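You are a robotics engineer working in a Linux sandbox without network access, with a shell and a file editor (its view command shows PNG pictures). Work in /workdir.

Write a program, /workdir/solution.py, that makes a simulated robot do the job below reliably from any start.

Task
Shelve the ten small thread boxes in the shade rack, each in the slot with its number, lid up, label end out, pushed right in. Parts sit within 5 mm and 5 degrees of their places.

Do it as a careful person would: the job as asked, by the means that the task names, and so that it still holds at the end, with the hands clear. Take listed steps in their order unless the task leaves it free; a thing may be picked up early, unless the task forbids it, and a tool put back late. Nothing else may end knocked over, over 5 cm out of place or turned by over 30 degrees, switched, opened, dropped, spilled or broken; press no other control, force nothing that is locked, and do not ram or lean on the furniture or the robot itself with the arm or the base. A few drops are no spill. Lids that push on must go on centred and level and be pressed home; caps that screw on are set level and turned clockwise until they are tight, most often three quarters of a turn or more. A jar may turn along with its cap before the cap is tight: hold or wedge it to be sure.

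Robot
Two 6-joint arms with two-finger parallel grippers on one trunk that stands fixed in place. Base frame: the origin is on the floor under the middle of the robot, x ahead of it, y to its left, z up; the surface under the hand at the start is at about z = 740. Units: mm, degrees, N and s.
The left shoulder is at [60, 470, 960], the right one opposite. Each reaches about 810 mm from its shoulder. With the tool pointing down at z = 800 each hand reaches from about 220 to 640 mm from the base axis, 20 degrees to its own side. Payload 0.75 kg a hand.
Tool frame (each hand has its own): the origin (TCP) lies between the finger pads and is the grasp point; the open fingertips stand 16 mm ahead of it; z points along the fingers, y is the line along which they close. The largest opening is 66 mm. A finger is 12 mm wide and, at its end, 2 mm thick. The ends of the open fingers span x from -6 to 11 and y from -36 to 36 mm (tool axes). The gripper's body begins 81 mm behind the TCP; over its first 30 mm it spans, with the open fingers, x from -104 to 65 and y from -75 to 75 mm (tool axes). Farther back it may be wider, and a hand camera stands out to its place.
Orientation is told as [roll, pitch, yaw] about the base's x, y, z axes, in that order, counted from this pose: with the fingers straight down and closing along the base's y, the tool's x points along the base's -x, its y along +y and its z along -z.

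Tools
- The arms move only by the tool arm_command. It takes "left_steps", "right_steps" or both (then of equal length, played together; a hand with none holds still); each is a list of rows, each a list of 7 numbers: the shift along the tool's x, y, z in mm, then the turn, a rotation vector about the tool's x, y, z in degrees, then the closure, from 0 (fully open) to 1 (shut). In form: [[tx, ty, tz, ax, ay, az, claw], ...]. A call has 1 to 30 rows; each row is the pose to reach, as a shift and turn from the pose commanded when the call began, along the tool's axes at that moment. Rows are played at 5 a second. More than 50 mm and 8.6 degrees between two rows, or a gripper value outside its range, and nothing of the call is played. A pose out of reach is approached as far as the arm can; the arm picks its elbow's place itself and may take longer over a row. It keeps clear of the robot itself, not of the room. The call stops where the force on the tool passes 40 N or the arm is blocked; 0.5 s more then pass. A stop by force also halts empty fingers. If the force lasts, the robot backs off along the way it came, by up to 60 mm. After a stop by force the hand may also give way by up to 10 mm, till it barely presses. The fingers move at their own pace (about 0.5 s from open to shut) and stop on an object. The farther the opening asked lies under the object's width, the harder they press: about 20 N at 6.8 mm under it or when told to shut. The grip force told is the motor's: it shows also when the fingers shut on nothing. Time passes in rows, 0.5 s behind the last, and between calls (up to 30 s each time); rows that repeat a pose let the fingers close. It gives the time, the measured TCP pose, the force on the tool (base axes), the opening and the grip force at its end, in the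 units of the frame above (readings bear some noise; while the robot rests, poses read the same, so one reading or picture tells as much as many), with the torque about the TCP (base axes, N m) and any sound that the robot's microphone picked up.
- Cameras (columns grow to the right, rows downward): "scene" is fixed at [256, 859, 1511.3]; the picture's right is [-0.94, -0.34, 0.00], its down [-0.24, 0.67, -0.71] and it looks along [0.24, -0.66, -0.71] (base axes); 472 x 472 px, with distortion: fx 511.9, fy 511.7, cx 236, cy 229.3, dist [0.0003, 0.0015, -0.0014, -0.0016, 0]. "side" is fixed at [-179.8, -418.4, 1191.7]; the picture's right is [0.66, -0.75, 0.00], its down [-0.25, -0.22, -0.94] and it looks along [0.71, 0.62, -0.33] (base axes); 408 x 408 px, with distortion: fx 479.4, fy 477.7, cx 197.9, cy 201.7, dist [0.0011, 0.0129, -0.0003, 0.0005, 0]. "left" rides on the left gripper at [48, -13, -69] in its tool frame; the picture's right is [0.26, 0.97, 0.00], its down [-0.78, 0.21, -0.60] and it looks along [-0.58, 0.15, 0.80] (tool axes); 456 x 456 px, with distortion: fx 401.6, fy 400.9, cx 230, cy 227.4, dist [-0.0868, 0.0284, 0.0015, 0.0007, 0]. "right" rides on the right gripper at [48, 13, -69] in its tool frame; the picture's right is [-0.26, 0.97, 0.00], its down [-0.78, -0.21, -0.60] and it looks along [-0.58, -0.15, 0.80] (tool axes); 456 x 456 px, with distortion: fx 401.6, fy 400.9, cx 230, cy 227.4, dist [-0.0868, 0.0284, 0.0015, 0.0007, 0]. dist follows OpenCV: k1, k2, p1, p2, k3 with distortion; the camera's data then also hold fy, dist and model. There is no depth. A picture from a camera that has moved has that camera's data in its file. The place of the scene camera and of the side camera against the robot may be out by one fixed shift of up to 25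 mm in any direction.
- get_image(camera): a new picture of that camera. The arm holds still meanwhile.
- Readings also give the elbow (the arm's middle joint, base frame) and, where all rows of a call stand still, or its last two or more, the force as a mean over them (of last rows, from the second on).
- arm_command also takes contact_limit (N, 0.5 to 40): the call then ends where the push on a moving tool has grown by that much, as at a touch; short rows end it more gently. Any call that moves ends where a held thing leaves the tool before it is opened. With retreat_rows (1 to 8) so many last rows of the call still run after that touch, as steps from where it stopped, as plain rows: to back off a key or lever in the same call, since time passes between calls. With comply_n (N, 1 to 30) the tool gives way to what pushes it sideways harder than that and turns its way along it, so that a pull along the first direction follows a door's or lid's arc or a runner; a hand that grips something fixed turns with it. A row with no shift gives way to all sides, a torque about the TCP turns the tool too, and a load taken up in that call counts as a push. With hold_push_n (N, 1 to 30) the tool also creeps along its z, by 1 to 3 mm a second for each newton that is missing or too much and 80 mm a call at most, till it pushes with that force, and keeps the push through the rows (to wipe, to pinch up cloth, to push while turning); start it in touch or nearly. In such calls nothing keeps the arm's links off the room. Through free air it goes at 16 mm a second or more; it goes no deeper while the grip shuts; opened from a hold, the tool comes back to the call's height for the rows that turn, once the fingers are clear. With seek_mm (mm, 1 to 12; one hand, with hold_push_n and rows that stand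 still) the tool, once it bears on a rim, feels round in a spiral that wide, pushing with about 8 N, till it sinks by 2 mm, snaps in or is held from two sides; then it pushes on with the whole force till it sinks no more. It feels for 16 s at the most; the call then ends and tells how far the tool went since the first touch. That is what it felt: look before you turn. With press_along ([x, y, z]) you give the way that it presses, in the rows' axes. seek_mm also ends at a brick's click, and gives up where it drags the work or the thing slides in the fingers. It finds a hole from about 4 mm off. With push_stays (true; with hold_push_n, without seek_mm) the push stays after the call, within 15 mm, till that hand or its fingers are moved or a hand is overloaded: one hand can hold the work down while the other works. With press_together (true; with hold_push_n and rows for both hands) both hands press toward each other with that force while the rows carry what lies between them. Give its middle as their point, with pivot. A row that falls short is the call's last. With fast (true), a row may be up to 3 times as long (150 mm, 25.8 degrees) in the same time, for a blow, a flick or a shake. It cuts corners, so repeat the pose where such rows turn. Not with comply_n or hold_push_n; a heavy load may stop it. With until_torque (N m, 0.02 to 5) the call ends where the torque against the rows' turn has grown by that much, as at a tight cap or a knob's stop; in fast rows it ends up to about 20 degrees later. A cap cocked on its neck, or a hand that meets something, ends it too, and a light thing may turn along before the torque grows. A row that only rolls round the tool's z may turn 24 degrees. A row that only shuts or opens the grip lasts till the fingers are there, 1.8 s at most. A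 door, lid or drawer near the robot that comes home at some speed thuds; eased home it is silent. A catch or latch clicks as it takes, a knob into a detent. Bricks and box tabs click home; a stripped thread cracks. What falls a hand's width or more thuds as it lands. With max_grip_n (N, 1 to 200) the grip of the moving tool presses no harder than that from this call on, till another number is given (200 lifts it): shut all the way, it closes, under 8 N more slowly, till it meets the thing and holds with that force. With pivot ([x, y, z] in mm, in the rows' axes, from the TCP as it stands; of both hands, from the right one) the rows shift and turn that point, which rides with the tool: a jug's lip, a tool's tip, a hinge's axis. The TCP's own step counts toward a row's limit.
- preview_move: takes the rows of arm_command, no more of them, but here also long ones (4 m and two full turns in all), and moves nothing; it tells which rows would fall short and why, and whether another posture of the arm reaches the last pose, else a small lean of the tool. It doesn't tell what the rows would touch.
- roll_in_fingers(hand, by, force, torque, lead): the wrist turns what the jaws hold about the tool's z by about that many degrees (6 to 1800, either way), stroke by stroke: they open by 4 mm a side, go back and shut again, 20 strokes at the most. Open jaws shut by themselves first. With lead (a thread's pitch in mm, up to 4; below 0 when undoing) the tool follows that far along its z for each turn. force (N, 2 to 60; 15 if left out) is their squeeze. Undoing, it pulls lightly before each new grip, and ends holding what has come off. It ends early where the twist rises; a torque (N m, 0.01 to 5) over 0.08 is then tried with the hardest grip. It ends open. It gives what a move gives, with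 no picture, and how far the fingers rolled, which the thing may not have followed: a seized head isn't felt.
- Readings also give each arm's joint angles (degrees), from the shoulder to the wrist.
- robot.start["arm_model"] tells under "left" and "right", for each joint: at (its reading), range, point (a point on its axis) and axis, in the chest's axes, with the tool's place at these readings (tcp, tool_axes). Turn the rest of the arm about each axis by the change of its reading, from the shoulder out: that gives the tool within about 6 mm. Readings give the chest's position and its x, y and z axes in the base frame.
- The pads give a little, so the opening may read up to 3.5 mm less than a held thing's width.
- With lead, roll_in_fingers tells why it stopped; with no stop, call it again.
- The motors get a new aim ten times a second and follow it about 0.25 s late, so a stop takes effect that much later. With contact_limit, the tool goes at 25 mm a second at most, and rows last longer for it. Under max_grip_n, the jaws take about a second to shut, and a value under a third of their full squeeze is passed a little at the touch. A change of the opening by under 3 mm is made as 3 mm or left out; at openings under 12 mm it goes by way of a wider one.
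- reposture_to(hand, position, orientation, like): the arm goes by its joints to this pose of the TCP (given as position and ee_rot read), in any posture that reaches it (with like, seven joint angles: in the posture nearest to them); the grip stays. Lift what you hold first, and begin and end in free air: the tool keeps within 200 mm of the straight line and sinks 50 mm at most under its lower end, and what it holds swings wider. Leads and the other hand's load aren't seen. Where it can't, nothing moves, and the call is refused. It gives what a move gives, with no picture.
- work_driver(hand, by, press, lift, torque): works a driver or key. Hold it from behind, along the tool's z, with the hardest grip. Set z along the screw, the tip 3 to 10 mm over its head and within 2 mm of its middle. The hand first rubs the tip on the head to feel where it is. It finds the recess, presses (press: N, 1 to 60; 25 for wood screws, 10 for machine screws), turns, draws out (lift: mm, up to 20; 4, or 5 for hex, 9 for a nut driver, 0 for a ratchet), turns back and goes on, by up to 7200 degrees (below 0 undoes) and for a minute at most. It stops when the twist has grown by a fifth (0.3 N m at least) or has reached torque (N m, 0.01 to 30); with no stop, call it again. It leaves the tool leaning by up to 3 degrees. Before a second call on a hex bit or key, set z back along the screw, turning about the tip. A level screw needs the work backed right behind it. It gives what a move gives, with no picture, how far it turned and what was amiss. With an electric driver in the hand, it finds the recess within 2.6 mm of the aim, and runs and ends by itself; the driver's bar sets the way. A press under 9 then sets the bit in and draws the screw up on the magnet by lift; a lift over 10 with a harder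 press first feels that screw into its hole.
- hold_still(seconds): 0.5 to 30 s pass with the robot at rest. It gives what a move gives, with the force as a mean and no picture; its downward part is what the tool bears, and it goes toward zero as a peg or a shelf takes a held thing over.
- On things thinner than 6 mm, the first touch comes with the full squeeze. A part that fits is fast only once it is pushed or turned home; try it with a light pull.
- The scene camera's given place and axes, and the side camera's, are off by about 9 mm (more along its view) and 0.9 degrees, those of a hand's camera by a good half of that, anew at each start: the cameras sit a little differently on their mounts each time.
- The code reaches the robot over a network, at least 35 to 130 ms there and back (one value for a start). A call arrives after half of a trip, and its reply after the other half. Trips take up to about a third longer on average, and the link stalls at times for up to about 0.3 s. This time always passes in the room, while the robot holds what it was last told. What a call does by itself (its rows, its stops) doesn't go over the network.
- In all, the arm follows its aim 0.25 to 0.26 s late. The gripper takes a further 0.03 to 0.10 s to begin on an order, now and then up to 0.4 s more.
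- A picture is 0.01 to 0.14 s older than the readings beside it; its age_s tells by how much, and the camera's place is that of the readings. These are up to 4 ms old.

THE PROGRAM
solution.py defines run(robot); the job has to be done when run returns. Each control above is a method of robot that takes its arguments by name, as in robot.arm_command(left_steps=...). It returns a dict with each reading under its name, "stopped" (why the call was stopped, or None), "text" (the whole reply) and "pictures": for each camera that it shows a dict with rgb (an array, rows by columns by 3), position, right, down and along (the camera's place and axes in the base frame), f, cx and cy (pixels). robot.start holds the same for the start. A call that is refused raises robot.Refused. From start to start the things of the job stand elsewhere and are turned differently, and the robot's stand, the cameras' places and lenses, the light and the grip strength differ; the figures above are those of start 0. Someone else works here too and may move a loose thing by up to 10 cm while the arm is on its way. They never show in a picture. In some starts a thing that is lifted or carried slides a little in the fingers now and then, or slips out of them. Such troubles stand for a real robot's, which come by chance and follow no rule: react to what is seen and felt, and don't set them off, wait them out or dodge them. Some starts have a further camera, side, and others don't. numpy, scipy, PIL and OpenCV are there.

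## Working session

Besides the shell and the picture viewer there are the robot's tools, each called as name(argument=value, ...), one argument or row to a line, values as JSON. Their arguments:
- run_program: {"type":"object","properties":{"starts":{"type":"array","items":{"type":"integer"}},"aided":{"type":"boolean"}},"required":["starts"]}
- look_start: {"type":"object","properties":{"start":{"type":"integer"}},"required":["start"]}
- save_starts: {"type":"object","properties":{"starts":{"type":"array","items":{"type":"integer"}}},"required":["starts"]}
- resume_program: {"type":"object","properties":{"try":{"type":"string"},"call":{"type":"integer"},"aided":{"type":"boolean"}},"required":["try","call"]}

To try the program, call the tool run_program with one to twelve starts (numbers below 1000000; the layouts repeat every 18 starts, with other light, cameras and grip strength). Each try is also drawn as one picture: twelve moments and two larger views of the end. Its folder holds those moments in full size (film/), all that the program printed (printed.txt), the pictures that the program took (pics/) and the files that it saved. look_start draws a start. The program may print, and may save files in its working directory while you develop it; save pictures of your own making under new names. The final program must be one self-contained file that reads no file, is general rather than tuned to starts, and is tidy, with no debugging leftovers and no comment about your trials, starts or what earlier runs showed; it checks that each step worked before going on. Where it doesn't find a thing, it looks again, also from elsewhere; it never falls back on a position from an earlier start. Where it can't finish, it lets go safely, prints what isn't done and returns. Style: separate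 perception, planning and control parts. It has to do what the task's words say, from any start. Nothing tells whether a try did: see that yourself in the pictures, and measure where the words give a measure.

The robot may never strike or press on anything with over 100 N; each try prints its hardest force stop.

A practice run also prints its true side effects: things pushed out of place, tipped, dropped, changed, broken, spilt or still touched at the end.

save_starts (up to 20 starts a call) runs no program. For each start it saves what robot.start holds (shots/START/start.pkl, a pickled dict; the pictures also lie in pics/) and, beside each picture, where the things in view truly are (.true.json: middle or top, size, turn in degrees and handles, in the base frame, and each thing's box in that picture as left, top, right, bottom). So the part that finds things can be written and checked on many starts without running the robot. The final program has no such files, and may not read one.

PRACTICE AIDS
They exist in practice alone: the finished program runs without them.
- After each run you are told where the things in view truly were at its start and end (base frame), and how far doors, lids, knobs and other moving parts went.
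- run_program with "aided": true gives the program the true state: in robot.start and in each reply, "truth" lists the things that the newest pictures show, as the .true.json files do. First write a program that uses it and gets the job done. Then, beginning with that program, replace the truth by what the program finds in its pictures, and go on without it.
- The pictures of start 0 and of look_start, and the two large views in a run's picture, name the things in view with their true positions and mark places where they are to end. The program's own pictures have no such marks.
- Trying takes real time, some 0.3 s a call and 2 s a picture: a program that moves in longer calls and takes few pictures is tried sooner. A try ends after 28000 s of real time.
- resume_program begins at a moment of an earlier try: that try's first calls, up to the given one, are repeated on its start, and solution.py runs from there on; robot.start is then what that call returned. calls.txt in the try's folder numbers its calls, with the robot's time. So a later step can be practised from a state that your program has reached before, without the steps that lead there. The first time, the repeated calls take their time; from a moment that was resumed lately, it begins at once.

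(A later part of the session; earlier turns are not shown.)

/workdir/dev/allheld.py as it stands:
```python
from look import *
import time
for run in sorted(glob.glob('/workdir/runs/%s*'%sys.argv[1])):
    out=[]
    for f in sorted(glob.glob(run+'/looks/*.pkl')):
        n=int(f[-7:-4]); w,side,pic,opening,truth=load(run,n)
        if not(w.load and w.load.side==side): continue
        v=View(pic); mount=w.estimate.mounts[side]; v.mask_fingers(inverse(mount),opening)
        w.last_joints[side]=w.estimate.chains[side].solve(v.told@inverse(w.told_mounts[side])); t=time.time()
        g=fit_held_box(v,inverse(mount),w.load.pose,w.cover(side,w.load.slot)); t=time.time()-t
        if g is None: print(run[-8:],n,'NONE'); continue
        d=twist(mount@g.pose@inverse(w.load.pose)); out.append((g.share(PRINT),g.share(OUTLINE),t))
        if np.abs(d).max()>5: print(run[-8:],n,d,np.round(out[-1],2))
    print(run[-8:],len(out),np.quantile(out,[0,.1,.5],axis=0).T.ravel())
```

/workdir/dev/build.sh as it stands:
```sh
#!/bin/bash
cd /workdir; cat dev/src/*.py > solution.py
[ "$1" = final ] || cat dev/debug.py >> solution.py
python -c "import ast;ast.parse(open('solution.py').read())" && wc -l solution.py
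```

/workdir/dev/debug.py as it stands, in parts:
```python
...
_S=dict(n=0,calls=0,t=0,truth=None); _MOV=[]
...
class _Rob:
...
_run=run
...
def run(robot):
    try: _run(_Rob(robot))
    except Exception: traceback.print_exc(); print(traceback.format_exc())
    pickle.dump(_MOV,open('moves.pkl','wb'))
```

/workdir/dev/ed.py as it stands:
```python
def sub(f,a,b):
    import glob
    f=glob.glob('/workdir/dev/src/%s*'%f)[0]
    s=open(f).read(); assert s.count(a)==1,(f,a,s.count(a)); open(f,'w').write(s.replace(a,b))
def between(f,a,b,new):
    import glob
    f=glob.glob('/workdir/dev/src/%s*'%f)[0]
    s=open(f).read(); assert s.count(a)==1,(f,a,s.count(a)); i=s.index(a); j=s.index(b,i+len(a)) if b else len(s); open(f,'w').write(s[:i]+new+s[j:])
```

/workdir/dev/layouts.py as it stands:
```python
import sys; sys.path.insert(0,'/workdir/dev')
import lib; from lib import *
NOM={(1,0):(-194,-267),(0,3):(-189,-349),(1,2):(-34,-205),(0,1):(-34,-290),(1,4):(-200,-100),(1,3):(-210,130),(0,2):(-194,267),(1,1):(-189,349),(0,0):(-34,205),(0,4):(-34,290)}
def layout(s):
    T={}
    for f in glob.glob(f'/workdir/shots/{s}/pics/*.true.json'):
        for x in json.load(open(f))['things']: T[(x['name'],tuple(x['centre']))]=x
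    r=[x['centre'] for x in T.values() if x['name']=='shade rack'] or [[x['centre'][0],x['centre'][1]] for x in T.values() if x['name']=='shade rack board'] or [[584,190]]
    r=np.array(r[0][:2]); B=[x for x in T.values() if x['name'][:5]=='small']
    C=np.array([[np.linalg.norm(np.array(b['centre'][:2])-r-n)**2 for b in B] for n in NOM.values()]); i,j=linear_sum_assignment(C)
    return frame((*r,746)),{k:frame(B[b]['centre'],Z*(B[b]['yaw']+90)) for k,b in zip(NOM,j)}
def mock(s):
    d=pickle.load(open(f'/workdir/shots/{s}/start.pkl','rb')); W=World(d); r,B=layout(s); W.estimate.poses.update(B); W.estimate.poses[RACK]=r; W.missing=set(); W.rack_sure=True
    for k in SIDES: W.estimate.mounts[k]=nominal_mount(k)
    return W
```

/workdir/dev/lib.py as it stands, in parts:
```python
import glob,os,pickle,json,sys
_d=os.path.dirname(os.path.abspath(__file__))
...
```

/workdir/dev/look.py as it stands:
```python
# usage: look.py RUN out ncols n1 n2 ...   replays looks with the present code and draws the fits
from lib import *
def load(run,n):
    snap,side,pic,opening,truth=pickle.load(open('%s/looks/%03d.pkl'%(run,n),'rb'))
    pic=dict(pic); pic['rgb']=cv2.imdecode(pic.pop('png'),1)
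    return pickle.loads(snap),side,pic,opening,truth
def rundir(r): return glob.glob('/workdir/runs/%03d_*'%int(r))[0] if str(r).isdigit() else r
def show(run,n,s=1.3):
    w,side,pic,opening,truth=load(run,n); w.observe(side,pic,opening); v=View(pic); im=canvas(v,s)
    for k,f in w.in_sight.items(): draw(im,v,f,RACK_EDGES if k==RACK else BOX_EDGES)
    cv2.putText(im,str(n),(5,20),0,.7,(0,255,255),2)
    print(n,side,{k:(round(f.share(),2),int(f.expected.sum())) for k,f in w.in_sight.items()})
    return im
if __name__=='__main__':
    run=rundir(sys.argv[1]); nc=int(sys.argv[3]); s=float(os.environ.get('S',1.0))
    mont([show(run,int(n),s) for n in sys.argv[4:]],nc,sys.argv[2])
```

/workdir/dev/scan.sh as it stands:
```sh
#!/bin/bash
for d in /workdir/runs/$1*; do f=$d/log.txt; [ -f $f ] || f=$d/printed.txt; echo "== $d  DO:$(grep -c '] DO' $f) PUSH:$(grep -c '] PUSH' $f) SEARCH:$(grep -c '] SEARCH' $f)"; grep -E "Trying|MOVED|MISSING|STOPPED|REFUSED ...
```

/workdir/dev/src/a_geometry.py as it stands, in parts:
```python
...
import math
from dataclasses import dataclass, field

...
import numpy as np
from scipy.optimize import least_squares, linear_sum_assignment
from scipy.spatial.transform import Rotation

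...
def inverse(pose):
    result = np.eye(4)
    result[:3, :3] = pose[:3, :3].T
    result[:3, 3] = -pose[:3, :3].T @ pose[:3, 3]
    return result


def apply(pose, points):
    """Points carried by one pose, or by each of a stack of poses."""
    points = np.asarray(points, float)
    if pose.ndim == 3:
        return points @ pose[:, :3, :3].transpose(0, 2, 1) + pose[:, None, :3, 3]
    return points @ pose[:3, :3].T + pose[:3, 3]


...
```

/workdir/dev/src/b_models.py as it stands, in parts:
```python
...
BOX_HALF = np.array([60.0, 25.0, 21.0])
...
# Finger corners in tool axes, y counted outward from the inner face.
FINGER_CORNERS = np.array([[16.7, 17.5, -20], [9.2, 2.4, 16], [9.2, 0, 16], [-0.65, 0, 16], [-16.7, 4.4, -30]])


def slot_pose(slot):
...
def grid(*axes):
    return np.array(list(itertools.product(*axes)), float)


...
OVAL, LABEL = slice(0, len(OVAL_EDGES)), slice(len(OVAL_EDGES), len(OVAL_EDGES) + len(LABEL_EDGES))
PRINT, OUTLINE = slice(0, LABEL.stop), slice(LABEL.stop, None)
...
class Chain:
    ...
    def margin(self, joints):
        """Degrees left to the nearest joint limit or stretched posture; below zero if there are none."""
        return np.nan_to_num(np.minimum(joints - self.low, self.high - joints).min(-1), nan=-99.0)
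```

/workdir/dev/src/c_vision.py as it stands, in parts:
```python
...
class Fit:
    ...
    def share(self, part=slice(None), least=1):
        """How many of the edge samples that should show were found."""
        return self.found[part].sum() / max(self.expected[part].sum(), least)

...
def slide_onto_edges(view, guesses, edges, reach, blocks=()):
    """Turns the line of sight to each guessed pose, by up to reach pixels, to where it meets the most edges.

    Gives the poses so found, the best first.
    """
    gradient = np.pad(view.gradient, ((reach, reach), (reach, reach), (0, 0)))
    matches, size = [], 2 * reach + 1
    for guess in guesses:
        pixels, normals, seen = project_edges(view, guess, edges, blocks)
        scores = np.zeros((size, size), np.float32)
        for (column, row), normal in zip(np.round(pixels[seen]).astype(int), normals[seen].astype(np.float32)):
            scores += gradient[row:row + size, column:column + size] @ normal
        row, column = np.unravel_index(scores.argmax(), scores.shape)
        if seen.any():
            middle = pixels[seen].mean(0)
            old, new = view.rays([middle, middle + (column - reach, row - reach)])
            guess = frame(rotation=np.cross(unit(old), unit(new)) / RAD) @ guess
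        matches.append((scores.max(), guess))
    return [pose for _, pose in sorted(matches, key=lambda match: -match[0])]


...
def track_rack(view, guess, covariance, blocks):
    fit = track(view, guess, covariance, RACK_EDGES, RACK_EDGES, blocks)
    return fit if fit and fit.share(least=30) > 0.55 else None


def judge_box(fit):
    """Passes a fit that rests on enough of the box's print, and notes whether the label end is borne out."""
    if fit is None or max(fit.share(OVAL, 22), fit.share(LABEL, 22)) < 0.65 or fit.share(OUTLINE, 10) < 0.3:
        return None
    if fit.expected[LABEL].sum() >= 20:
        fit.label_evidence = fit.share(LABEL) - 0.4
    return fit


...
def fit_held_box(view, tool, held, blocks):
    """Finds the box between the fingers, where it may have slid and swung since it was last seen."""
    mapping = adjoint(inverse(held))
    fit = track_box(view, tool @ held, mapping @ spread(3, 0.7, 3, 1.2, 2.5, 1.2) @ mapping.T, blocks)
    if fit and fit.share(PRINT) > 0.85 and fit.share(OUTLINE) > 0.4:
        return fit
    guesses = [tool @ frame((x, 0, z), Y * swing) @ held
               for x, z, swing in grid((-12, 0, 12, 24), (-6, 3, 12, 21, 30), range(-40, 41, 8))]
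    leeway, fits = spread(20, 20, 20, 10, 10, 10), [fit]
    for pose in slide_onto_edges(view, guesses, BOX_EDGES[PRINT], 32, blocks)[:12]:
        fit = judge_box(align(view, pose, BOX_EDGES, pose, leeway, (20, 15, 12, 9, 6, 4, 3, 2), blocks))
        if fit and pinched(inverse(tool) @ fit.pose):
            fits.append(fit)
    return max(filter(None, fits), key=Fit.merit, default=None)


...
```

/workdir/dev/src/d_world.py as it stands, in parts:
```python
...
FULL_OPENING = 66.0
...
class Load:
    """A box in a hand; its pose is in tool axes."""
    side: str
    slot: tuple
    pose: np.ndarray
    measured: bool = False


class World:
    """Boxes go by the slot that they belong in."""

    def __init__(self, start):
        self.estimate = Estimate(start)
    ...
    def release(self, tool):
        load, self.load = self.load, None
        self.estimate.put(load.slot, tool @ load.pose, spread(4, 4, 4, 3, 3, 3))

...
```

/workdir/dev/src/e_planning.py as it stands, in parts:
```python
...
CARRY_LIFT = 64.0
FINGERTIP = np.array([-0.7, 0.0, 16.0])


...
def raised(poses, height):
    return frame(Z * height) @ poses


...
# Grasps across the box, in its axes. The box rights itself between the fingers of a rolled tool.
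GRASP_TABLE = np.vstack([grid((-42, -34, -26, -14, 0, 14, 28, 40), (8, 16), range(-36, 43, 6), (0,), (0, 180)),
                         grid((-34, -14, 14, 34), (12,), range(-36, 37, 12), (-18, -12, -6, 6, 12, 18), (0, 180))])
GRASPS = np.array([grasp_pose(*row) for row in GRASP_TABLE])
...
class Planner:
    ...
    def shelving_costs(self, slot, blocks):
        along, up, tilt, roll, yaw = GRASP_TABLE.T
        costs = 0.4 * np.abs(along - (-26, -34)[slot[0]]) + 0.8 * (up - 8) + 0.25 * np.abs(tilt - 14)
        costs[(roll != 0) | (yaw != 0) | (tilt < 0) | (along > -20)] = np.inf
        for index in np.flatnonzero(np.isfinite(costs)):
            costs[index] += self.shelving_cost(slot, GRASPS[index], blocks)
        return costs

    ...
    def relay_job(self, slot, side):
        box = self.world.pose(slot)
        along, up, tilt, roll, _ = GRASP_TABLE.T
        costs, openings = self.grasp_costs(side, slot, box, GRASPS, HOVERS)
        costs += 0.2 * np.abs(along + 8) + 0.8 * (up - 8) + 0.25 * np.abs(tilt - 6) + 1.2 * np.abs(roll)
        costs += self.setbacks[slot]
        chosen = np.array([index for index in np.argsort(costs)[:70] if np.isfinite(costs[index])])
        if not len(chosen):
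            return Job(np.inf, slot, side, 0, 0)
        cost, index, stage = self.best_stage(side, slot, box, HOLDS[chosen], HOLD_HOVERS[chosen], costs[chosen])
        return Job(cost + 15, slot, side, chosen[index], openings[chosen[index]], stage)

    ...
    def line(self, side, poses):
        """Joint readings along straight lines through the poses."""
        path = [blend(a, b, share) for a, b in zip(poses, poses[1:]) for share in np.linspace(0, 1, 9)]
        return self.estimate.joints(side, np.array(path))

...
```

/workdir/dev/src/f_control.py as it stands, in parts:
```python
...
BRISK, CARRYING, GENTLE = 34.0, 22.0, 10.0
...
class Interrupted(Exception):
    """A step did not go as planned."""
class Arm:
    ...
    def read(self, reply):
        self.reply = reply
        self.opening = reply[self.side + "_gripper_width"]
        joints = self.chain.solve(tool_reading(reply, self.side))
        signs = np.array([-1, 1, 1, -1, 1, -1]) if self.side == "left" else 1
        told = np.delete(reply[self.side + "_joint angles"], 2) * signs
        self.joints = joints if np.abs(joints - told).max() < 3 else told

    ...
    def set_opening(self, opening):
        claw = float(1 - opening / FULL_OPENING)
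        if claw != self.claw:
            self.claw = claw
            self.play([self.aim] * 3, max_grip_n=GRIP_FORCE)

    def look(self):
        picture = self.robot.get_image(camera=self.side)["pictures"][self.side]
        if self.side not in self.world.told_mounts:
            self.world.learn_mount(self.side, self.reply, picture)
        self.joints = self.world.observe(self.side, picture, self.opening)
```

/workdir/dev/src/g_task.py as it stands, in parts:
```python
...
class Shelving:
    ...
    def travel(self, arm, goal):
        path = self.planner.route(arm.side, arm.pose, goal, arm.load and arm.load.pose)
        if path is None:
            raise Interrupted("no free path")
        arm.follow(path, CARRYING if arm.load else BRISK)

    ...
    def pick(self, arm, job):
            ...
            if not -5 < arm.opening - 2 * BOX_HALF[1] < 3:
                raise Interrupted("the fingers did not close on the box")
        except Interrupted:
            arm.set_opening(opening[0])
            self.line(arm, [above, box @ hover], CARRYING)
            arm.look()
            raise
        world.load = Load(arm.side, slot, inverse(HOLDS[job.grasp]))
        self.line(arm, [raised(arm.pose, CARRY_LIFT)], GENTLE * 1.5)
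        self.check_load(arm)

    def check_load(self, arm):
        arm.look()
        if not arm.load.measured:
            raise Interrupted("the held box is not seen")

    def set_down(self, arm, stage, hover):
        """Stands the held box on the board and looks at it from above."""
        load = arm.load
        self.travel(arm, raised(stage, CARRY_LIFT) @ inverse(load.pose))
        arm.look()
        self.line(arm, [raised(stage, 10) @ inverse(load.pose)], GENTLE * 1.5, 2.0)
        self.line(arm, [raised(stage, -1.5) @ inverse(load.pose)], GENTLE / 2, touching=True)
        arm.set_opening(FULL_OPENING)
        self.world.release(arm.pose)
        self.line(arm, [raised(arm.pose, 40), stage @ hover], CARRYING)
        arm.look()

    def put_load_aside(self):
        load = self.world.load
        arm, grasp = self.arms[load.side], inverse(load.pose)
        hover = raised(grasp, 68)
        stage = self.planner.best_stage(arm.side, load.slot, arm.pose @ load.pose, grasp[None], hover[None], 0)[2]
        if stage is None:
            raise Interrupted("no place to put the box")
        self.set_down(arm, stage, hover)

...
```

View /workdir/v/a.png

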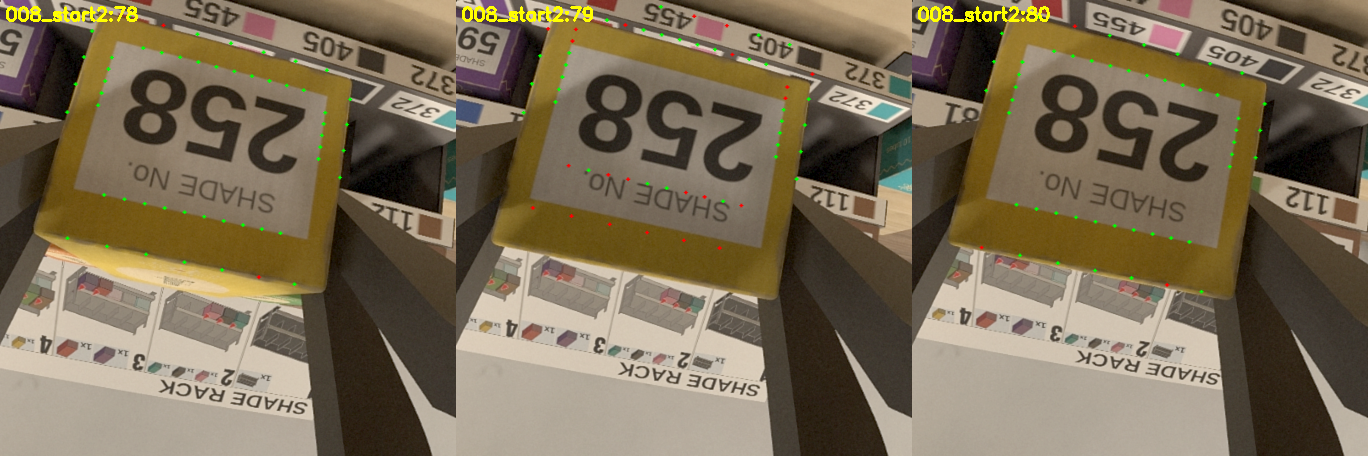

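```bash
cd /workdir/dev; python - <<'E'
from ed import *
sub('c','matches.append((scores.max(), guess))','matches.append((scores.max() - 0.4 * seen.sum(), guess))')
sub('c','fit.share(least=30) > 0.55','fit.share(least=30) > 0.68')
sub('c','''max(fit.share(OVAL, 22), fit.share(LABEL, 22)) < 0.65 or fit.share(OUTLINE, 10) < 0.3:''','''max(fit.share(OVAL, 24), fit.share(LABEL, 24)) < 0.8 or fit.share(OUTLINE, 10) < 0.45:''')
sub('c','fit.label_evidence = fit.share(LABEL) - 0.4','fit.label_evidence = 2 * fit.share(LABEL) - 1.1')
sub('c','fit.share(PRINT) > 0.85 and fit.share(OUTLINE) > 0.4','fit.share(PRINT) > 0.92 and fit.share(OUTLINE) > 0.6')
sub('e','(8, 16), range(-36, 43, 6)','(3, 9, 16), range(-36, 43, 6)')
sub('e','grid((-34, -14, 14, 34), (12,),','grid((-34, -14, 14, 34), (10,),')
sub('e','''+ 0.8 * (up - 8) + 0.25 * np.abs(tilt - 14)''','''+ 0.7 * (up - 3) + 0.25 * np.abs(tilt - 14)''')
sub('e','''+ 0.8 * (up - 8) + 0.25 * np.abs(tilt - 6)''','''+ 0.7 * (up - 3) + 0.25 * np.abs(tilt - 6)''')
sub('g','''        self.line(arm, [raised(arm.pose, CARRY_LIFT)], GENTLE * 1.5)
        self.check_load(arm)
''','''        self.line(arm, [raised(arm.pose, CARRY_LIFT)], GENTLE * 1.5)
        arm.look()
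        if not arm.load.firm():
            self.lower(arm, box, raised(grasp, 76 - grasp[2, 3]))
            raise Interrupted("the box slid in the fingers")
''')
between('g','    def set_down','    def put_load_aside','''    def set_down(self, arm, stage, hover):
        self.travel(arm, raised(stage, CARRY_LIFT) @ inverse(arm.load.pose))
        arm.look()
        self.lower(arm, stage, hover)

    def lower(self, arm, stage, hover):
        """Stands the held box on the board below and looks at it from above."""
        tool = stage @ inverse(arm.load.pose)
        if self.world.estimate.margin(arm.side, np.array([raised(tool, 10), tool])).min() < 0:
            tool = raised(arm.pose, stage[2, 3] - (arm.pose @ arm.load.pose)[2, 3])
        self.line(arm, [raised(tool, 10)], GENTLE * 1.5, touching=True)
        self.line(arm, [raised(tool, -1.5)], GENTLE / 2, touching=True)
        arm.set_opening(FULL_OPENING)
        self.world.release(arm.pose)
        self.line(arm, [raised(arm.pose, 44), stage @ hover], CARRYING)
        arm.look()

''')
sub('d','''    measured: bool = False
''','''    measured: bool = False

    def firm(self):
        """Whether the box was seen with the fingertips well down its sides."""
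        x, _, z = apply(inverse(self.pose), FINGERTIP)
        return self.measured and z < BOX_HALF[2] - 11 and abs(x) < BOX_HALF[0] - 8
''')
sub('e','FINGERTIP = np.array([-0.7, 0.0, 16.0])\n','')
sub('b','[-16.7, 4.4, -30]])\n','[-16.7, 4.4, -30]])\nFINGERTIP = np.array([-0.7, 0.0, 16.0])\n')
sub('a','from dataclasses import dataclass, field','from dataclasses import dataclass')
sub('a','from scipy.optimize import least_squares, linear_sum_assignment\n','')
E
grep -n "least_squares\|linear_sum" src/*.py; sed -i 's/^import glob,os,pickle,json,sys/import glob,os,pickle,json,sys\nfrom scipy.optimize import least_squares/' lib.py; python allheld.py 008_start2; sed -n 1,60p t9.py; time python t9.py 4 2>&1 | tail -18; ./build.sh
```

```text
8_start2 61 [10.52 -0.15 20.52  1.45  1.57  0.5 ] [1.   0.89 0.64]
8_start2 62 [10.54 -0.15 20.5   1.42  1.64  0.47] [1.   0.82 0.66]
8_start2 63 [10.36 -0.12 20.25  0.87  0.46  0.36] [1.   0.87 0.66]
8_start2 64 [10.28 -0.14 19.8   0.94  0.33  0.16] [1.   0.89 0.66]
8_start2 79 [ 0.23 -0.   -0.08  0.46  5.5   0.23] [1.   0.8  0.56]
8_start2 66 [0.99 1.   1.   0.76 0.78 0.87 0.02 0.02 0.02]
import sys; sys.path.insert(0,'dev')
from layouts import *
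import time
for s in map(int,sys.argv[1:]):
    W=mock(s); P=Planner(W); t=time.time(); o=[]; at={k:P.park_pose(k) for k in SIDES}
    def go(side,g,load=None):
        r=P.route(side,at[side],g,load); at[side]=g
        if r is None: o.append('NOROUTE'); return
        z=max(W.estimate.tool(side,q)[2,3] for q in r[::4])
        if load is not None and z>max(g[2,3],850)+15: o.append('high%d'%z)
    for it in range(30):
        todo=[k for k in SLOTS if not W.seated(k)]
        if not todo: break
        j=P.next_job(todo)
        if j is None: o.append('STUCK %s'%[(k,twist(W.pose(k))[[0,1,5]].round()) for k in todo]); break
        u=GRASP_TABLE[j.grasp]; o.append('%s%d%d%s:%.0f(%d,%d,%d,%d%s)'%(j.side[0],*j.slot,'' if j.stage is None else 'R',j.cost,*u[:4],'n' if j.opening<60 else ''))
        other=SIDES[j.side=='left']; go(other,P.park_pose(other))
        b=W.pose(j.slot); G=GRASPS[j.grasp]; go(j.side,b@HOVERS[j.grasp]); at[j.side]=raised(b@G,CARRY_LIFT); G=HOLDS[j.grasp]; W.load=Load(j.side,j.slot,inverse(G))
        if j.stage is None:
            go(j.side,P.entry(j.slot)@G,inverse(G)); W.load=None; W.estimate.poses[j.slot]=W.rack@slot_pose(j.slot)
            l=P.push_lean(j.slot,P.release_depth(j.slot,G)-136)
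            if l is None: o.append('NOPUSH'); l=(36,0)
            elif l!=(36,0): o[-1]+='p%d/%d'%l
            at[j.side]=raised(P.push_pose(j.slot,-95,l),25)
        else:
            go(j.side,raised(j.stage@G,CARRY_LIFT),inverse(G)); W.load=None; W.estimate.poses[j.slot]=j.stage; at[j.side]=j.stage@HOLD_HOVERS[j.grasp]
    o=[x for x in o if x[0] not in 'lr' or float(x.split(':')[1].split('(')[0])>22 or x[-1].isalpha()]; print(s,it,W.rack[:2,3],'%.0fs'%(time.time()-t),*o,flush=True)
Traceback (most recent call last):
  File "/workdir/dev/t9.py", line 5, in <module>
    W=mock(s); P=Planner(W); t=time.time(); o=[]; at={k:P.park_pose(k) for k in SIDES}
  File "/workdir/dev/layouts.py", line 13, in mock
    d=pickle.load(open(f'/workdir/shots/{s}/start.pkl','rb')); W=World(d); r,B=layout(s); W.estimate.poses.update(B); W.estimate.poses[RACK]=r; W.missing=set(); W.rack_sure=True
                                                                               ~~~~~~^^^
  File "/workdir/dev/layouts.py", line 10, in layout
    C=np.array([[np.linalg.norm(np.array(b['centre'][:2])-r-n)**2 for b in B] for n in NOM.values()]); i,j=linear_sum_assignment(C)
                                                                                                           ^^^^^^^^^^^^^^^^^^^^^
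NameError: name 'linear_sum_assignment' is not defined
1810 solution.py
real	0m0.691s
user	0m0.800s
sys	0m0.051s
```

```bash
cd /workdir; sed -i 's/import least_squares/import least_squares,linear_sum_assignment/' dev/lib.py; time python dev/t9.py 4 5 2>&1 | tail -5; python - <<'E'
s=open('/workdir/dev/debug.py').read()
s=s.replace("""    try: _run(_Rob(robot))""","""    _S['truth']=robot.start.get('truth')
    try: _run(_Rob(robot))""")
open('/workdir/dev/debug.py','w').write(s)
E
dev/build.sh
```

```text
4 15 [584. 290.] 37s l00R:30(-34,3,12,0) l12R:51(14,10,0,12) r01R:44(-26,9,42,0)
5 14 [534. 240.] 32s l00R:30(-34,3,12,0)
1811 solution.py
real	1m9.641s
user	1m10.569s
sys	0m4.324s
```

run_program(
  starts=[4,5,6,7,8,9,10,11],
  aided=true,
)

```text
start 4: the program ran to its end; ended at 772 s after 385 calls; force stops 0; side effects: none; picture: runs/009_start4/film.png
truly, at the start (base frame, mm): small thread box middle [390.0, 23.0, 767.0], turned -90.0 degrees; small thread box middle [398.0, 652.0, 767.0], turned -88.0 degrees; small thread box middle [529.0, 69.0, 767.0], turned 177.0 degrees; small thread box middle [420.0, 392.0, 767.0], turned 37.0 degrees; small thread box middle [446.0, 197.0, 767.0], turned -14.0 degrees; small thread box middle [550.0, 495.0, 767.0], turned 89.0 degrees; small thread box middle [582.0, -40.0, 767.0], turned -98.0 degrees; small thread box middle [390.0, 557.0, 767.0], turned -90.0 degrees; small thread box middle [395.0, -59.0, 767.0], turned 91.0 degrees; small thread box middle [561.0, 633.0, 767.0], turned 122.0 degrees; shade rack middle [584.0, 290.0, 821.0], turned -90.0 degrees; shade rack board middle [585.0, 290.0, 743.0], turned -90.0 degrees
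truly, at the end (base frame, mm): small thread box middle [595.0, 402.0, 867.0], turned -90.0 degrees; small thread box middle [595.0, 346.0, 867.0], turned -90.0 degrees; small thread box middle [595.0, 290.0, 867.0], turned -90.0 degrees; small thread box middle [595.0, 234.0, 867.0], turned -90.0 degrees; small thread box middle [595.0, 179.0, 867.0], turned -90.0 degrees; small thread box middle [595.0, 403.0, 801.0], turned -90.0 degrees; small thread box middle [595.0, 346.0, 801.0], turned -90.0 degrees; small thread box middle [595.0, 290.0, 801.0], turned -90.0 degrees; small thread box middle [595.0, 235.0, 801.0], turned -90.0 degrees; small thread box middle [595.0, 178.0, 801.0], turned -90.0 degrees; knurled nut middle [555.0, -450.0, 825.0], turned -90.0 degrees; cracked drive wheel middle [555.0, -450.0, 809.0], turned 0.0 degrees; orange banded cone middle [365.0, 727.0, 787.0], turned 70.0 degrees; bobbin winder middle [555.0, -500.0, 790.0], turned -90.0 degrees; new drive wheel middle [535.0, -330.0, 768.0], turned 0.0 degrees; purple banded cone middle [443.0, 727.0, 787.0], turned -150.0 degrees
Trying again: the boxes are not where they were.

start 5: the program ran to its end; ended at 814 s after 422 calls; force stops 0; side effects: none; picture: runs/009_start5/film.png
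truly, at the start (base frame, mm): small thread box middle [340.0, -27.0, 767.0], turned -90.0 degrees; small thread box middle [345.0, 589.0, 767.0], turned -89.0 degrees; small thread box middle [500.0, 35.0, 767.0], turned -91.0 degrees; small thread box middle [337.0, 388.0, 767.0], turned -100.0 degrees; small thread box middle [352.0, 97.0, 767.0], turned 32.0 degrees; small thread box middle [500.0, 445.0, 767.0], turned 89.0 degrees; small thread box middle [504.0, -93.0, 767.0], turned -35.0 degrees; small thread box middle [366.0, 506.0, 767.0], turned -86.0 degrees; small thread box middle [341.0, -122.0, 767.0], turned 58.0 degrees; small thread box middle [500.0, 530.0, 767.0], turned -89.0 degrees; new drive wheel middle [485.0, -380.0, 768.0], turned 0.0 degrees; shade rack middle [534.0, 240.0, 821.0], turned -90.0 degrees; peg block middle [485.0, -380.0, 753.0], turned -90.0 degrees; shade rack board middle [535.0, 240.0, 743.0], turned -90.0 degrees
truly, at the end (base frame, mm): small thread box middle [545.0, 353.0, 867.0], turned -90.0 degrees; small thread box middle [544.0, 297.0, 867.0], turned -90.0 degrees; small thread box middle [545.0, 241.0, 867.0], turned -90.0 degrees; small thread box middle [545.0, 185.0, 867.0], turned -90.0 degrees; small thread box middle [545.0, 127.0, 867.0], turned -90.0 degrees; small thread box middle [545.0, 351.0, 801.0], turned -90.0 degrees; small thread box middle [545.0, 297.0, 801.0], turned -90.0 degrees; small thread box middle [545.0, 239.0, 801.0], turned -90.0 degrees; small thread box middle [545.0, 185.0, 801.0], turned -90.0 degrees; small thread box middle [545.0, 127.0, 801.0], turned -90.0 degrees; knurled nut middle [505.0, -500.0, 825.0], turned -90.0 degrees; cracked drive wheel middle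 [505.0, -500.0, 809.0], turned 0.0 degrees; orange banded cone middle [315.0, 677.0, 787.0], turned 70.0 degrees; purple banded cone middle [393.0, 677.0, 787.0], turned -150.0 degrees; new drive wheel middle [485.0, -380.0, 768.0], turned 0.0 degrees; bobbin winder middle [505.0, -550.0, 790.0], turned -90.0 degrees
Trying again: the box slipped out.

start 6: the program ran to its end; ended at 742 s after 377 calls; force stops 0; side effects: none; picture: runs/009_start6/film.png
truly, at the start (base frame, mm): small thread box middle [357.0, 5.0, 767.0], turned -68.0 degrees; small thread box middle [395.0, 589.0, 767.0], turned -89.0 degrees; small thread box middle [550.0, 35.0, 767.0], turned -91.0 degrees; small thread box middle [382.0, 391.0, 767.0], turned 36.0 degrees; small thread box middle [414.0, 127.0, 767.0], turned 134.0 degrees; small thread box middle [550.0, 445.0, 767.0], turned 89.0 degrees; small thread box middle [550.0, -50.0, 767.0], turned -89.0 degrees; small thread box middle [390.0, 507.0, 767.0], turned -90.0 degrees; small thread box middle [395.0, -109.0, 767.0], turned 91.0 degrees; small thread box middle [562.0, 560.0, 767.0], turned -74.0 degrees; shade rack middle [584.0, 240.0, 821.0], turned -90.0 degrees
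truly, at the end (base frame, mm): small thread box middle [595.0, 351.0, 867.0], turned -90.0 degrees; small thread box middle [595.0, 295.0, 867.0], turned -90.0 degrees; small thread box middle [595.0, 241.0, 867.0], turned -90.0 degrees; small thread box middle [595.0, 184.0, 867.0], turned -90.0 degrees; small thread box middle [595.0, 128.0, 867.0], turned -90.0 degrees; small thread box middle [595.0, 352.0, 801.0], turned -90.0 degrees; small thread box middle [595.0, 296.0, 801.0], turned -90.0 degrees; small thread box middle [595.0, 240.0, 801.0], turned -90.0 degrees; small thread box middle [595.0, 182.0, 801.0], turned -90.0 degrees; small thread box middle [595.0, 129.0, 801.0], turned -90.0 degrees; knurled nut middle [555.0, -500.0, 825.0], turned -90.0 degrees; orange banded cone middle [365.0, 677.0, 787.0], turned 70.0 degrees; cracked drive wheel middle [555.0, -500.0, 809.0], turned 0.0 degrees; purple banded cone middle [443.0, 677.0, 787.0], turned -150.0 degrees; new drive wheel middle [535.0, -380.0, 768.0], turned 0.0 degrees; bobbin winder middle [555.0, -550.0, 790.0], turned -90.0 degrees

start 7: the program ran to its end; ended at 733 s after 383 calls; force stops 0; side effects: none; picture: runs/009_start7/film.png
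truly, at the start (base frame, mm): small thread box middle [390.0, -77.0, 767.0], turned -90.0 degrees; small thread box middle [395.0, 539.0, 767.0], turned -89.0 degrees; small thread box middle [550.0, -15.0, 767.0], turned -91.0 degrees; small thread box middle [355.0, 339.0, 767.0], turned 87.0 degrees; small thread box middle [454.0, 92.0, 767.0], turned -174.0 degrees; small thread box middle [550.0, 395.0, 767.0], turned 89.0 degrees; small thread box middle [550.0, -100.0, 767.0], turned -89.0 degrees; small thread box middle [390.0, 457.0, 767.0], turned -90.0 degrees; small thread box middle [395.0, -159.0, 767.0], turned 91.0 degrees; small thread box middle [566.0, 505.0, 767.0], turned 36.0 degrees; new drive wheel middle [535.0, -430.0, 768.0], turned 0.0 degrees; peg block middle [535.0, -430.0, 753.0], turned -90.0 degrees; knurled nut middle [555.0, -550.0, 825.0], turned -90.0 degrees; cracked drive wheel middle [555.0, -550.0, 809.0], turned 0.0 degrees
truly, at the end (base frame, mm): small thread box middle [595.0, 302.0, 867.0], turned -90.0 degrees; small thread box middle [595.0, 245.0, 867.0], turned -90.0 degrees; small thread box middle [595.0, 190.0, 867.0], turned -90.0 degrees; small thread box middle [595.0, 134.0, 867.0], turned -90.0 degrees; small thread box middle [595.0, 77.0, 867.0], turned -90.0 degrees; small thread box middle [595.0, 301.0, 801.0], turned -90.0 degrees; small thread box middle [595.0, 245.0, 801.0], turned -90.0 degrees; small thread box middle [595.0, 189.0, 801.0], turned -90.0 degrees; small thread box middle [595.0, 134.0, 801.0], turned -90.0 degrees; small thread box middle [595.0, 78.0, 801.0], turned -90.0 degrees; orange banded cone middle [365.0, 627.0, 787.0], turned 70.0 degrees; purple banded cone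 middle [443.0, 627.0, 787.0], turned -150.0 degrees; knurled nut middle [555.0, -550.0, 825.0], turned -90.0 degrees; pink banded cone middle [365.0, 705.0, 787.0], turned 0.0 degrees; cracked drive wheel middle [555.0, -550.0, 809.0], turned 0.0 degrees; new drive wheel middle [535.0, -430.0, 768.0], turned 0.0 degrees

start 8: the program ran to its end; ended at 1546 s after 860 calls; force stops 0; side effects: none; picture: runs/009_start8/film.png
truly, at the start (base frame, mm): small thread box middle [340.0, -127.0, 767.0], turned -90.0 degrees; small thread box middle [345.0, 489.0, 767.0], turned -89.0 degrees; small thread box middle [500.0, -65.0, 767.0], turned -91.0 degrees; small thread box middle [328.0, 254.0, 767.0], turned 155.0 degrees; small thread box middle [294.0, 23.0, 767.0], turned 13.0 degrees; small thread box middle [500.0, 345.0, 767.0], turned 89.0 degrees; small thread box middle [493.0, -185.0, 767.0], turned 31.0 degrees; small thread box middle [340.0, 407.0, 767.0], turned -90.0 degrees; small thread box middle [345.0, -209.0, 767.0], turned 91.0 degrees; small thread box middle [535.0, 436.0, 767.0], turned -59.0 degrees; shade rack middle [534.0, 140.0, 821.0], turned -90.0 degrees; shade rack board middle [535.0, 140.0, 743.0], turned -90.0 degrees; leaflet middle [734.0, 140.0, 879.0], turned -90.0 degrees
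truly, at the end (base frame, mm): small thread box middle [546.0, 252.0, 867.0], turned -90.0 degrees; small thread box middle [545.0, 197.0, 867.0], turned -90.0 degrees; small thread box middle [546.0, 141.0, 867.0], turned -90.0 degrees; small thread box middle [546.0, 85.0, 867.0], turned -90.0 degrees; small thread box middle [546.0, 28.0, 867.0], turned -90.0 degrees; small thread box middle [545.0, 251.0, 801.0], turned -90.0 degrees; small thread box middle [545.0, 197.0, 801.0], turned -90.0 degrees; small thread box middle [546.0, 140.0, 801.0], turned -90.0 degrees; small thread box middle [546.0, 85.0, 801.0], turned -90.0 degrees; small thread box middle [546.0, 29.0, 801.0], turned -90.0 degrees; orange banded cone middle [315.0, 577.0, 787.0], turned 70.0 degrees; purple banded cone middle [393.0, 577.0, 787.0], turned -150.0 degrees; knurled nut middle [505.0, -600.0, 825.0], turned -90.0 degrees; pink banded cone middle [315.0, 655.0, 787.0], turned 0.0 degrees; new drive wheel middle [485.0, -480.0, 768.0], turned 0.0 degrees; cracked drive wheel middle [505.0, -600.0, 809.0], turned 0.0 degrees
Trying again: the box slid in the fingers.
Trying again: the boxes are not where they were.
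Trying again: the boxes are not where they were.
Not done: upper shelf, slot 4 from the left.

start 9: the program ran to its end; ended at 646 s after 332 calls; force stops 0; side effects: none; picture: runs/009_start9/film.png
truly, at the start (base frame, mm): small thread box middle [390.0, 23.0, 767.0], turned -90.0 degrees; small thread box middle [395.0, 639.0, 767.0], turned -89.0 degrees; small thread box middle [550.0, 85.0, 767.0], turned -91.0 degrees; small thread box middle [344.0, 489.0, 767.0], turned 95.0 degrees; small thread box middle [368.0, 148.0, 767.0], turned -27.0 degrees; small thread box middle [577.0, 495.0, 767.0], turned -112.0 degrees; small thread box middle [539.0, -48.0, 767.0], turned -130.0 degrees; small thread box middle [390.0, 557.0, 767.0], turned -90.0 degrees; small thread box middle [355.0, -78.0, 767.0], turned 148.0 degrees; small thread box middle [550.0, 580.0, 767.0], turned -89.0 degrees; new drive wheel middle [535.0, -330.0, 768.0], turned 0.0 degrees; peg block middle [535.0, -330.0, 753.0], turned -90.0 degrees; shade rack middle [584.0, 290.0, 821.0], turned -90.0 degrees
truly, at the end (base frame, mm): small thread box middle [595.0, 402.0, 867.0], turned -90.0 degrees; small thread box middle [595.0, 346.0, 867.0], turned -90.0 degrees; small thread box middle [595.0, 289.0, 867.0], turned -90.0 degrees; small thread box middle [595.0, 235.0, 867.0], turned -90.0 degrees; small thread box middle [595.0, 178.0, 867.0], turned -90.0 degrees; small thread box middle [595.0, 403.0, 801.0], turned -90.0 degrees; small thread box middle [595.0, 345.0, 801.0], turned -90.0 degrees; small thread box middle [595.0, 290.0, 801.0], turned -90.0 degrees; small thread box middle [595.0, 234.0, 801.0], turned -90.0 degrees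; small thread box middle [595.0, 177.0, 801.0], turned -90.0 degrees; knurled nut middle [555.0, -450.0, 825.0], turned -90.0 degrees; cracked drive wheel middle [555.0, -450.0, 809.0], turned 0.0 degrees; orange banded cone middle [365.0, 727.0, 787.0], turned 70.0 degrees; bobbin winder middle [555.0, -500.0, 790.0], turned -90.0 degrees; purple banded cone middle [443.0, 727.0, 787.0], turned -150.0 degrees; new drive wheel middle [535.0, -330.0, 768.0], turned 0.0 degrees

start 10: the program ran to its end; ended at 715 s after 379 calls; force stops 0; side effects: none; picture: runs/009_start10/film.png
truly, at the start (base frame, mm): small thread box middle [390.0, -27.0, 767.0], turned -90.0 degrees; small thread box middle [395.0, 589.0, 767.0], turned -89.0 degrees; small thread box middle [550.0, 35.0, 767.0], turned -91.0 degrees; small thread box middle [393.0, 334.0, 767.0], turned 65.0 degrees; small thread box middle [402.0, 117.0, 767.0], turned -139.0 degrees; small thread box middle [580.0, 463.0, 767.0], turned -96.0 degrees; small thread box middle [535.0, -67.0, 767.0], turned -127.0 degrees; small thread box middle [390.0, 507.0, 767.0], turned -90.0 degrees; small thread box middle [395.0, -109.0, 767.0], turned 91.0 degrees; small thread box middle [541.0, 569.0, 767.0], turned 47.0 degrees; shade rack middle [584.0, 240.0, 821.0], turned -90.0 degrees
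truly, at the end (base frame, mm): small thread box middle [595.0, 353.0, 867.0], turned -90.0 degrees; small thread box middle [595.0, 296.0, 867.0], turned -90.0 degrees; small thread box middle [595.0, 239.0, 867.0], turned -90.0 degrees; small thread box middle [595.0, 184.0, 867.0], turned -90.0 degrees; small thread box middle [595.0, 127.0, 867.0], turned -90.0 degrees; small thread box middle [595.0, 353.0, 801.0], turned -90.0 degrees; small thread box middle [595.0, 296.0, 801.0], turned -90.0 degrees; small thread box middle [595.0, 241.0, 801.0], turned -90.0 degrees; small thread box middle [595.0, 184.0, 801.0], turned -90.0 degrees; small thread box middle [595.0, 127.0, 801.0], turned -90.0 degrees; orange banded cone middle [365.0, 677.0, 787.0], turned 70.0 degrees; knurled nut middle [555.0, -500.0, 825.0], turned -90.0 degrees; cracked drive wheel middle [555.0, -500.0, 809.0], turned 0.0 degrees; purple banded cone middle [443.0, 677.0, 787.0], turned -150.0 degrees; new drive wheel middle [535.0, -380.0, 768.0], turned 0.0 degrees; bobbin winder middle [555.0, -550.0, 790.0], turned -90.0 degrees
Trying again: the hand is held up.
Trying again: the box slid in the fingers.
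Trying again: the boxes are not where they were.

start 11: the program ran to its end; ended at 864 s after 432 calls; force stops 0; side effects: none; picture: runs/009_start11/film.png
truly, at the start (base frame, mm): small thread box middle [390.0, -77.0, 767.0], turned -90.0 degrees; small thread box middle [395.0, 539.0, 767.0], turned -89.0 degrees; small thread box middle [550.0, -15.0, 767.0], turned -91.0 degrees; small thread box middle [412.0, 371.0, 767.0], turned 76.0 degrees; small thread box middle [357.0, 61.0, 767.0], turned -80.0 degrees; small thread box middle [550.0, 395.0, 767.0], turned 89.0 degrees; small thread box middle [509.0, -135.0, 767.0], turned 15.0 degrees; small thread box middle [390.0, 457.0, 767.0], turned -90.0 degrees; small thread box middle [395.0, -159.0, 767.0], turned 91.0 degrees; small thread box middle [541.0, 520.0, 767.0], turned 160.0 degrees; shade rack middle [584.0, 190.0, 821.0], turned -90.0 degrees; shade rack board middle [585.0, 190.0, 743.0], turned -90.0 degrees
truly, at the end (base frame, mm): small thread box middle [595.0, 303.0, 867.0], turned -90.0 degrees; small thread box middle [595.0, 246.0, 867.0], turned -90.0 degrees; small thread box middle [595.0, 191.0, 867.0], turned -90.0 degrees; small thread box middle [595.0, 134.0, 867.0], turned -90.0 degrees; small thread box middle [595.0, 79.0, 867.0], turned -90.0 degrees; small thread box middle [595.0, 303.0, 801.0], turned -90.0 degrees; small thread box middle [595.0, 246.0, 801.0], turned -90.0 degrees; small thread box middle [595.0, 190.0, 801.0], turned -90.0 degrees; small thread box middle [595.0, 134.0, 801.0], turned -90.0 degrees; small thread box middle [595.0, 77.0, 801.0], turned -90.0 degrees; orange banded cone middle [365.0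, 627.0, 787.0], turned 70.0 degrees; purple banded cone middle [443.0, 627.0, 787.0], turned -150.0 degrees; knurled nut middle [555.0, -550.0, 825.0], turned -90.0 degrees; pink banded cone middle [365.0, 705.0, 787.0], turned 0.0 degrees; cracked drive wheel middle [555.0, -550.0, 809.0], turned 0.0 degrees; new drive wheel middle [535.0, -430.0, 768.0], turned 0.0 degrees
Trying again: the box slipped out.
Trying again: the box slipped out.
```

```bash
cd /workdir; dev/scan.sh 009
```

```text
== /workdir/runs/009_start10  DO:15 PUSH:10 SEARCH:0
[6 8] look 1 r MOVED 12[ 0.3 8. -0. 0.2 -0. 1.2] 
[9 16] look 2 l MOVED rack[-6.9 6.4 -0. 0. -0. 1.3] 12[-2.4 5.7 0. -0. 0. 1.3] 
[28 53] look 11 r MOVED 12[-3.2 -2. 0. -0. 0.1 -0.6] 01[-2.2 -3.8 0. 0. -0. -0.6] 03[ 4.5 -0.1 -0. 0. -0. -0.6] 
[31 64] look 12 l MOVED 12[ 3.6 1.3 -0.1 0. -0. -0.8] 
[278 526] SAY Trying again: the hand is held up.
[286 537] look 78 l held [-42. 0. 3. 0. -42. 0.] False 
[291 546] SAY Trying again: the box slid in the fingers.
[322 607] look 88 r MOVED 03[-70.5 -43.1 0.4 -0.3 0.1 -0.7] 
[322 607] SAY Trying again: the boxes are not where they were.
== /workdir/runs/009_start11  DO:17 PUSH:10 SEARCH:2
[9 15] look 2 l MOVED rack[-4.5 9.9 0. -0. 0. 2.2] 
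[23 40] look 9 l MOVED 10[-3. 5.7 0.1 0. -0. -0.6] 
[151 278] DRAW_OUT 
[155 288] DRAW_OUT 
[179 333] STOPPED arm_command stopped in row 6 (left hand): the held thing left the tool; the commanded pose is now the measured one
[179 333] TEXT ['stopped in row 6 (left hand): the held thing left the tool; the commanded pose is now the measured one']
[180 334] SAY Trying again: the box slipped out.
[183 341] look 54 l MOVED 04[ -2.5 -2.1 -55.9 -0.3 -0.1 0.1] 
[248 481] STOPPED arm_command stopped in row 7 (left hand): the held thing left the tool; the commanded pose is now the measured one
[248 481] TEXT ['stopped in row 7 (left hand): the held thing left the tool; the commanded pose is now the measured one']
[249 482] SAY Trying again: the box slipped out.
[253 491] look 71 l MOVED 04[ -3.7 0.2 -58.5 0.4 0.4 -0.7] 
== /workdir/runs/009_start4  DO:15 PUSH:10 SEARCH:1
[9 17] look 2 l MOVED rack[-11.9 -5.3 0. 0. -0. -0. ] 
[11 24] look 3 l MOVED rack[-1. -6.3 0. -0. 0. -1.9] 14[ 2.4 -3.5 -0. -0. 0. -1.8] 
[25 47] look 10 l MOVED 14[ -0.2 -0. -0. 0.1 -0.1 -180. ] 
[28 56] look 11 r MOVED rack[ 1.5 3.1 0. -0. 0. 0.3] 
[33 73] look 13 l MISSING {(0, 2)}
[33 73] SAY Trying again: the boxes are not where they were.
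[217 439] look 62 r MOVED 03[-0.1 -0.4 3.5 0.6 -0.7 -0.2] 
== /workdir/runs/009_start5  DO:15 PUSH:11 SEARCH:1
[9 18] look 2 l MOVED rack[11.4 8.8 0. 0. 0. 0.3] 
[25 47] look 10 l MOVED 12[ -0.1 -0.2 0.1 0.3 -0. -179.9] 
[28 55] look 11 r MOVED 12[-1.6 -4. 0.1 -0. -0. -0.2] 
[102 186] DRAW_OUT 
[335 630] STOPPED arm_command stopped in row 8 (left hand): the held thing left the tool; the commanded pose is now the measured one
[335 630] TEXT ['stopped in row 8 (left hand): the held thing left the tool; the commanded pose is now the measured one']
[336 631] SAY Trying again: the box slipped out.
[339 642] look 89 r MOVED 01[ -9.8 1.7 -62.2 -0.3 -0.2 2.4] 
== /workdir/runs/009_start6  DO:13 PUSH:10 SEARCH:1
[9 17] look 2 l MOVED rack[ 1.6 -8.6 0. 0. 0. -0.1] 
[11 24] look 3 l MOVED rack[ -1.1 -20.9 0. -0. 0. -5.4] 
[15 31] look 5 l MOVED rack[ 4.8 7.3 -0. 0. -0. 0.9] 13[ 1.3 -4.6 0. 0. 0.1 0.7] 
[21 40] look 8 l MOVED 04[ 0.4 -0.1 0. 0. 0. 179.8] 
[23 43] look 9 l MOVED 11[ 0.7 2.1 -1.3 4.2 -1.6 -0.6] 
[28 57] look 11 r MOVED 12[-7.9 -8.6 0.1 -0. 0. -0.9] 
[171 319] look 48 l MISSING {(0, 4)}
[296 576] look 80 l MOVED 00[ 0.1 1.8 3.3 1. -0.6 -0.4] 
== /workdir/runs/009_start7  DO:13 PUSH:11 SEARCH:1
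[26 48] look 10 r MOVED 12[-12. -11.9 0.1 0.1 0. -1.3] 03[ 7.9 6.1 -0.2 0.3 -0.1 -0.2] 
[144 271] look 40 l MISSING {(0, 4)}
[147 276] look 41 l MOVED 04[-0.1 -0.8 5.2 0.1 -0.6 0.2] 
[345 652] look 92 l MOVED 00[ 1.3 0.5 3.7 0.9 -0.5 -0. ] 
== /workdir/runs/009_start8  DO:19 PUSH:67 SEARCH:0
[9 17] look 2 l MOVED rack[14.3 16.8 -0. 0. -0. 0.2] 
[28 56] look 11 r MOVED 14[-0.7 4.8 0.1 0. -0. -0.5] 12[-5.2 -3.8 0.1 -0. -0. -0.4] 
[169 305] SAY Trying again: the box slid in the fingers.
[248 456] look 63 r MOVED 10[-0.5 0.1 4.1 0. 0.4 0.3] 
[297 565] look 75 l MOVED 03[39.2 38.6 -0.7 -0.1 0.7 -3.2] 
[297 565] SAY Trying again: the boxes are not where they were.
[299 568] look 76 l MOVED 03[21.6 24.1 0. -0. 0. -0.9] 
[299 568] SAY Trying again: the boxes are not where they were.
[425 825] look 106 l MOVED 00[ 2.3 -0.6 3.8 0.8 -0.9 0.1] 
[497 969] look 123 l held [-32.9 0.1 5.8 -0.4 -12. -1. ] True MOVED 13[ 9.5 -2. -1.9 -2.3 -0.5 2.8] 
[504 978] look 125 l MOVED 13[-4. 0.9 1. 0.3 0.2 -0.1] 
[860 1546] SAY Not done: upper shelf, slot 4 from the left.
== /workdir/runs/009_start9  DO:11 PUSH:10 SEARCH:0
[9 18] look 2 l MOVED rack[ -5.7 -13.1 -0. -0. -0. -0.1] 
[11 25] look 3 l MOVED rack[0.6 4.7 0. 0. 0. 1.2] 
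[21 40] look 8 l MOVED 04[ -1.4 0.4 0. -0. -0. 180. ] 
[221 436] look 64 l MOVED 12[ 5.3 -1.7 -1.4 -1.7 -0.3 2.9] 
[249 491] look 72 l MOVED 12[-4.5 4.4 1.4 1.5 0.3 -1. ] 
[259 511] look 75 l held [-26.3 0. 15.6 -0.1 -11.7 -0.3] True MOVED 12[-0.8 -1.8 -3.7 0.3 3.7 -1.6] 
```

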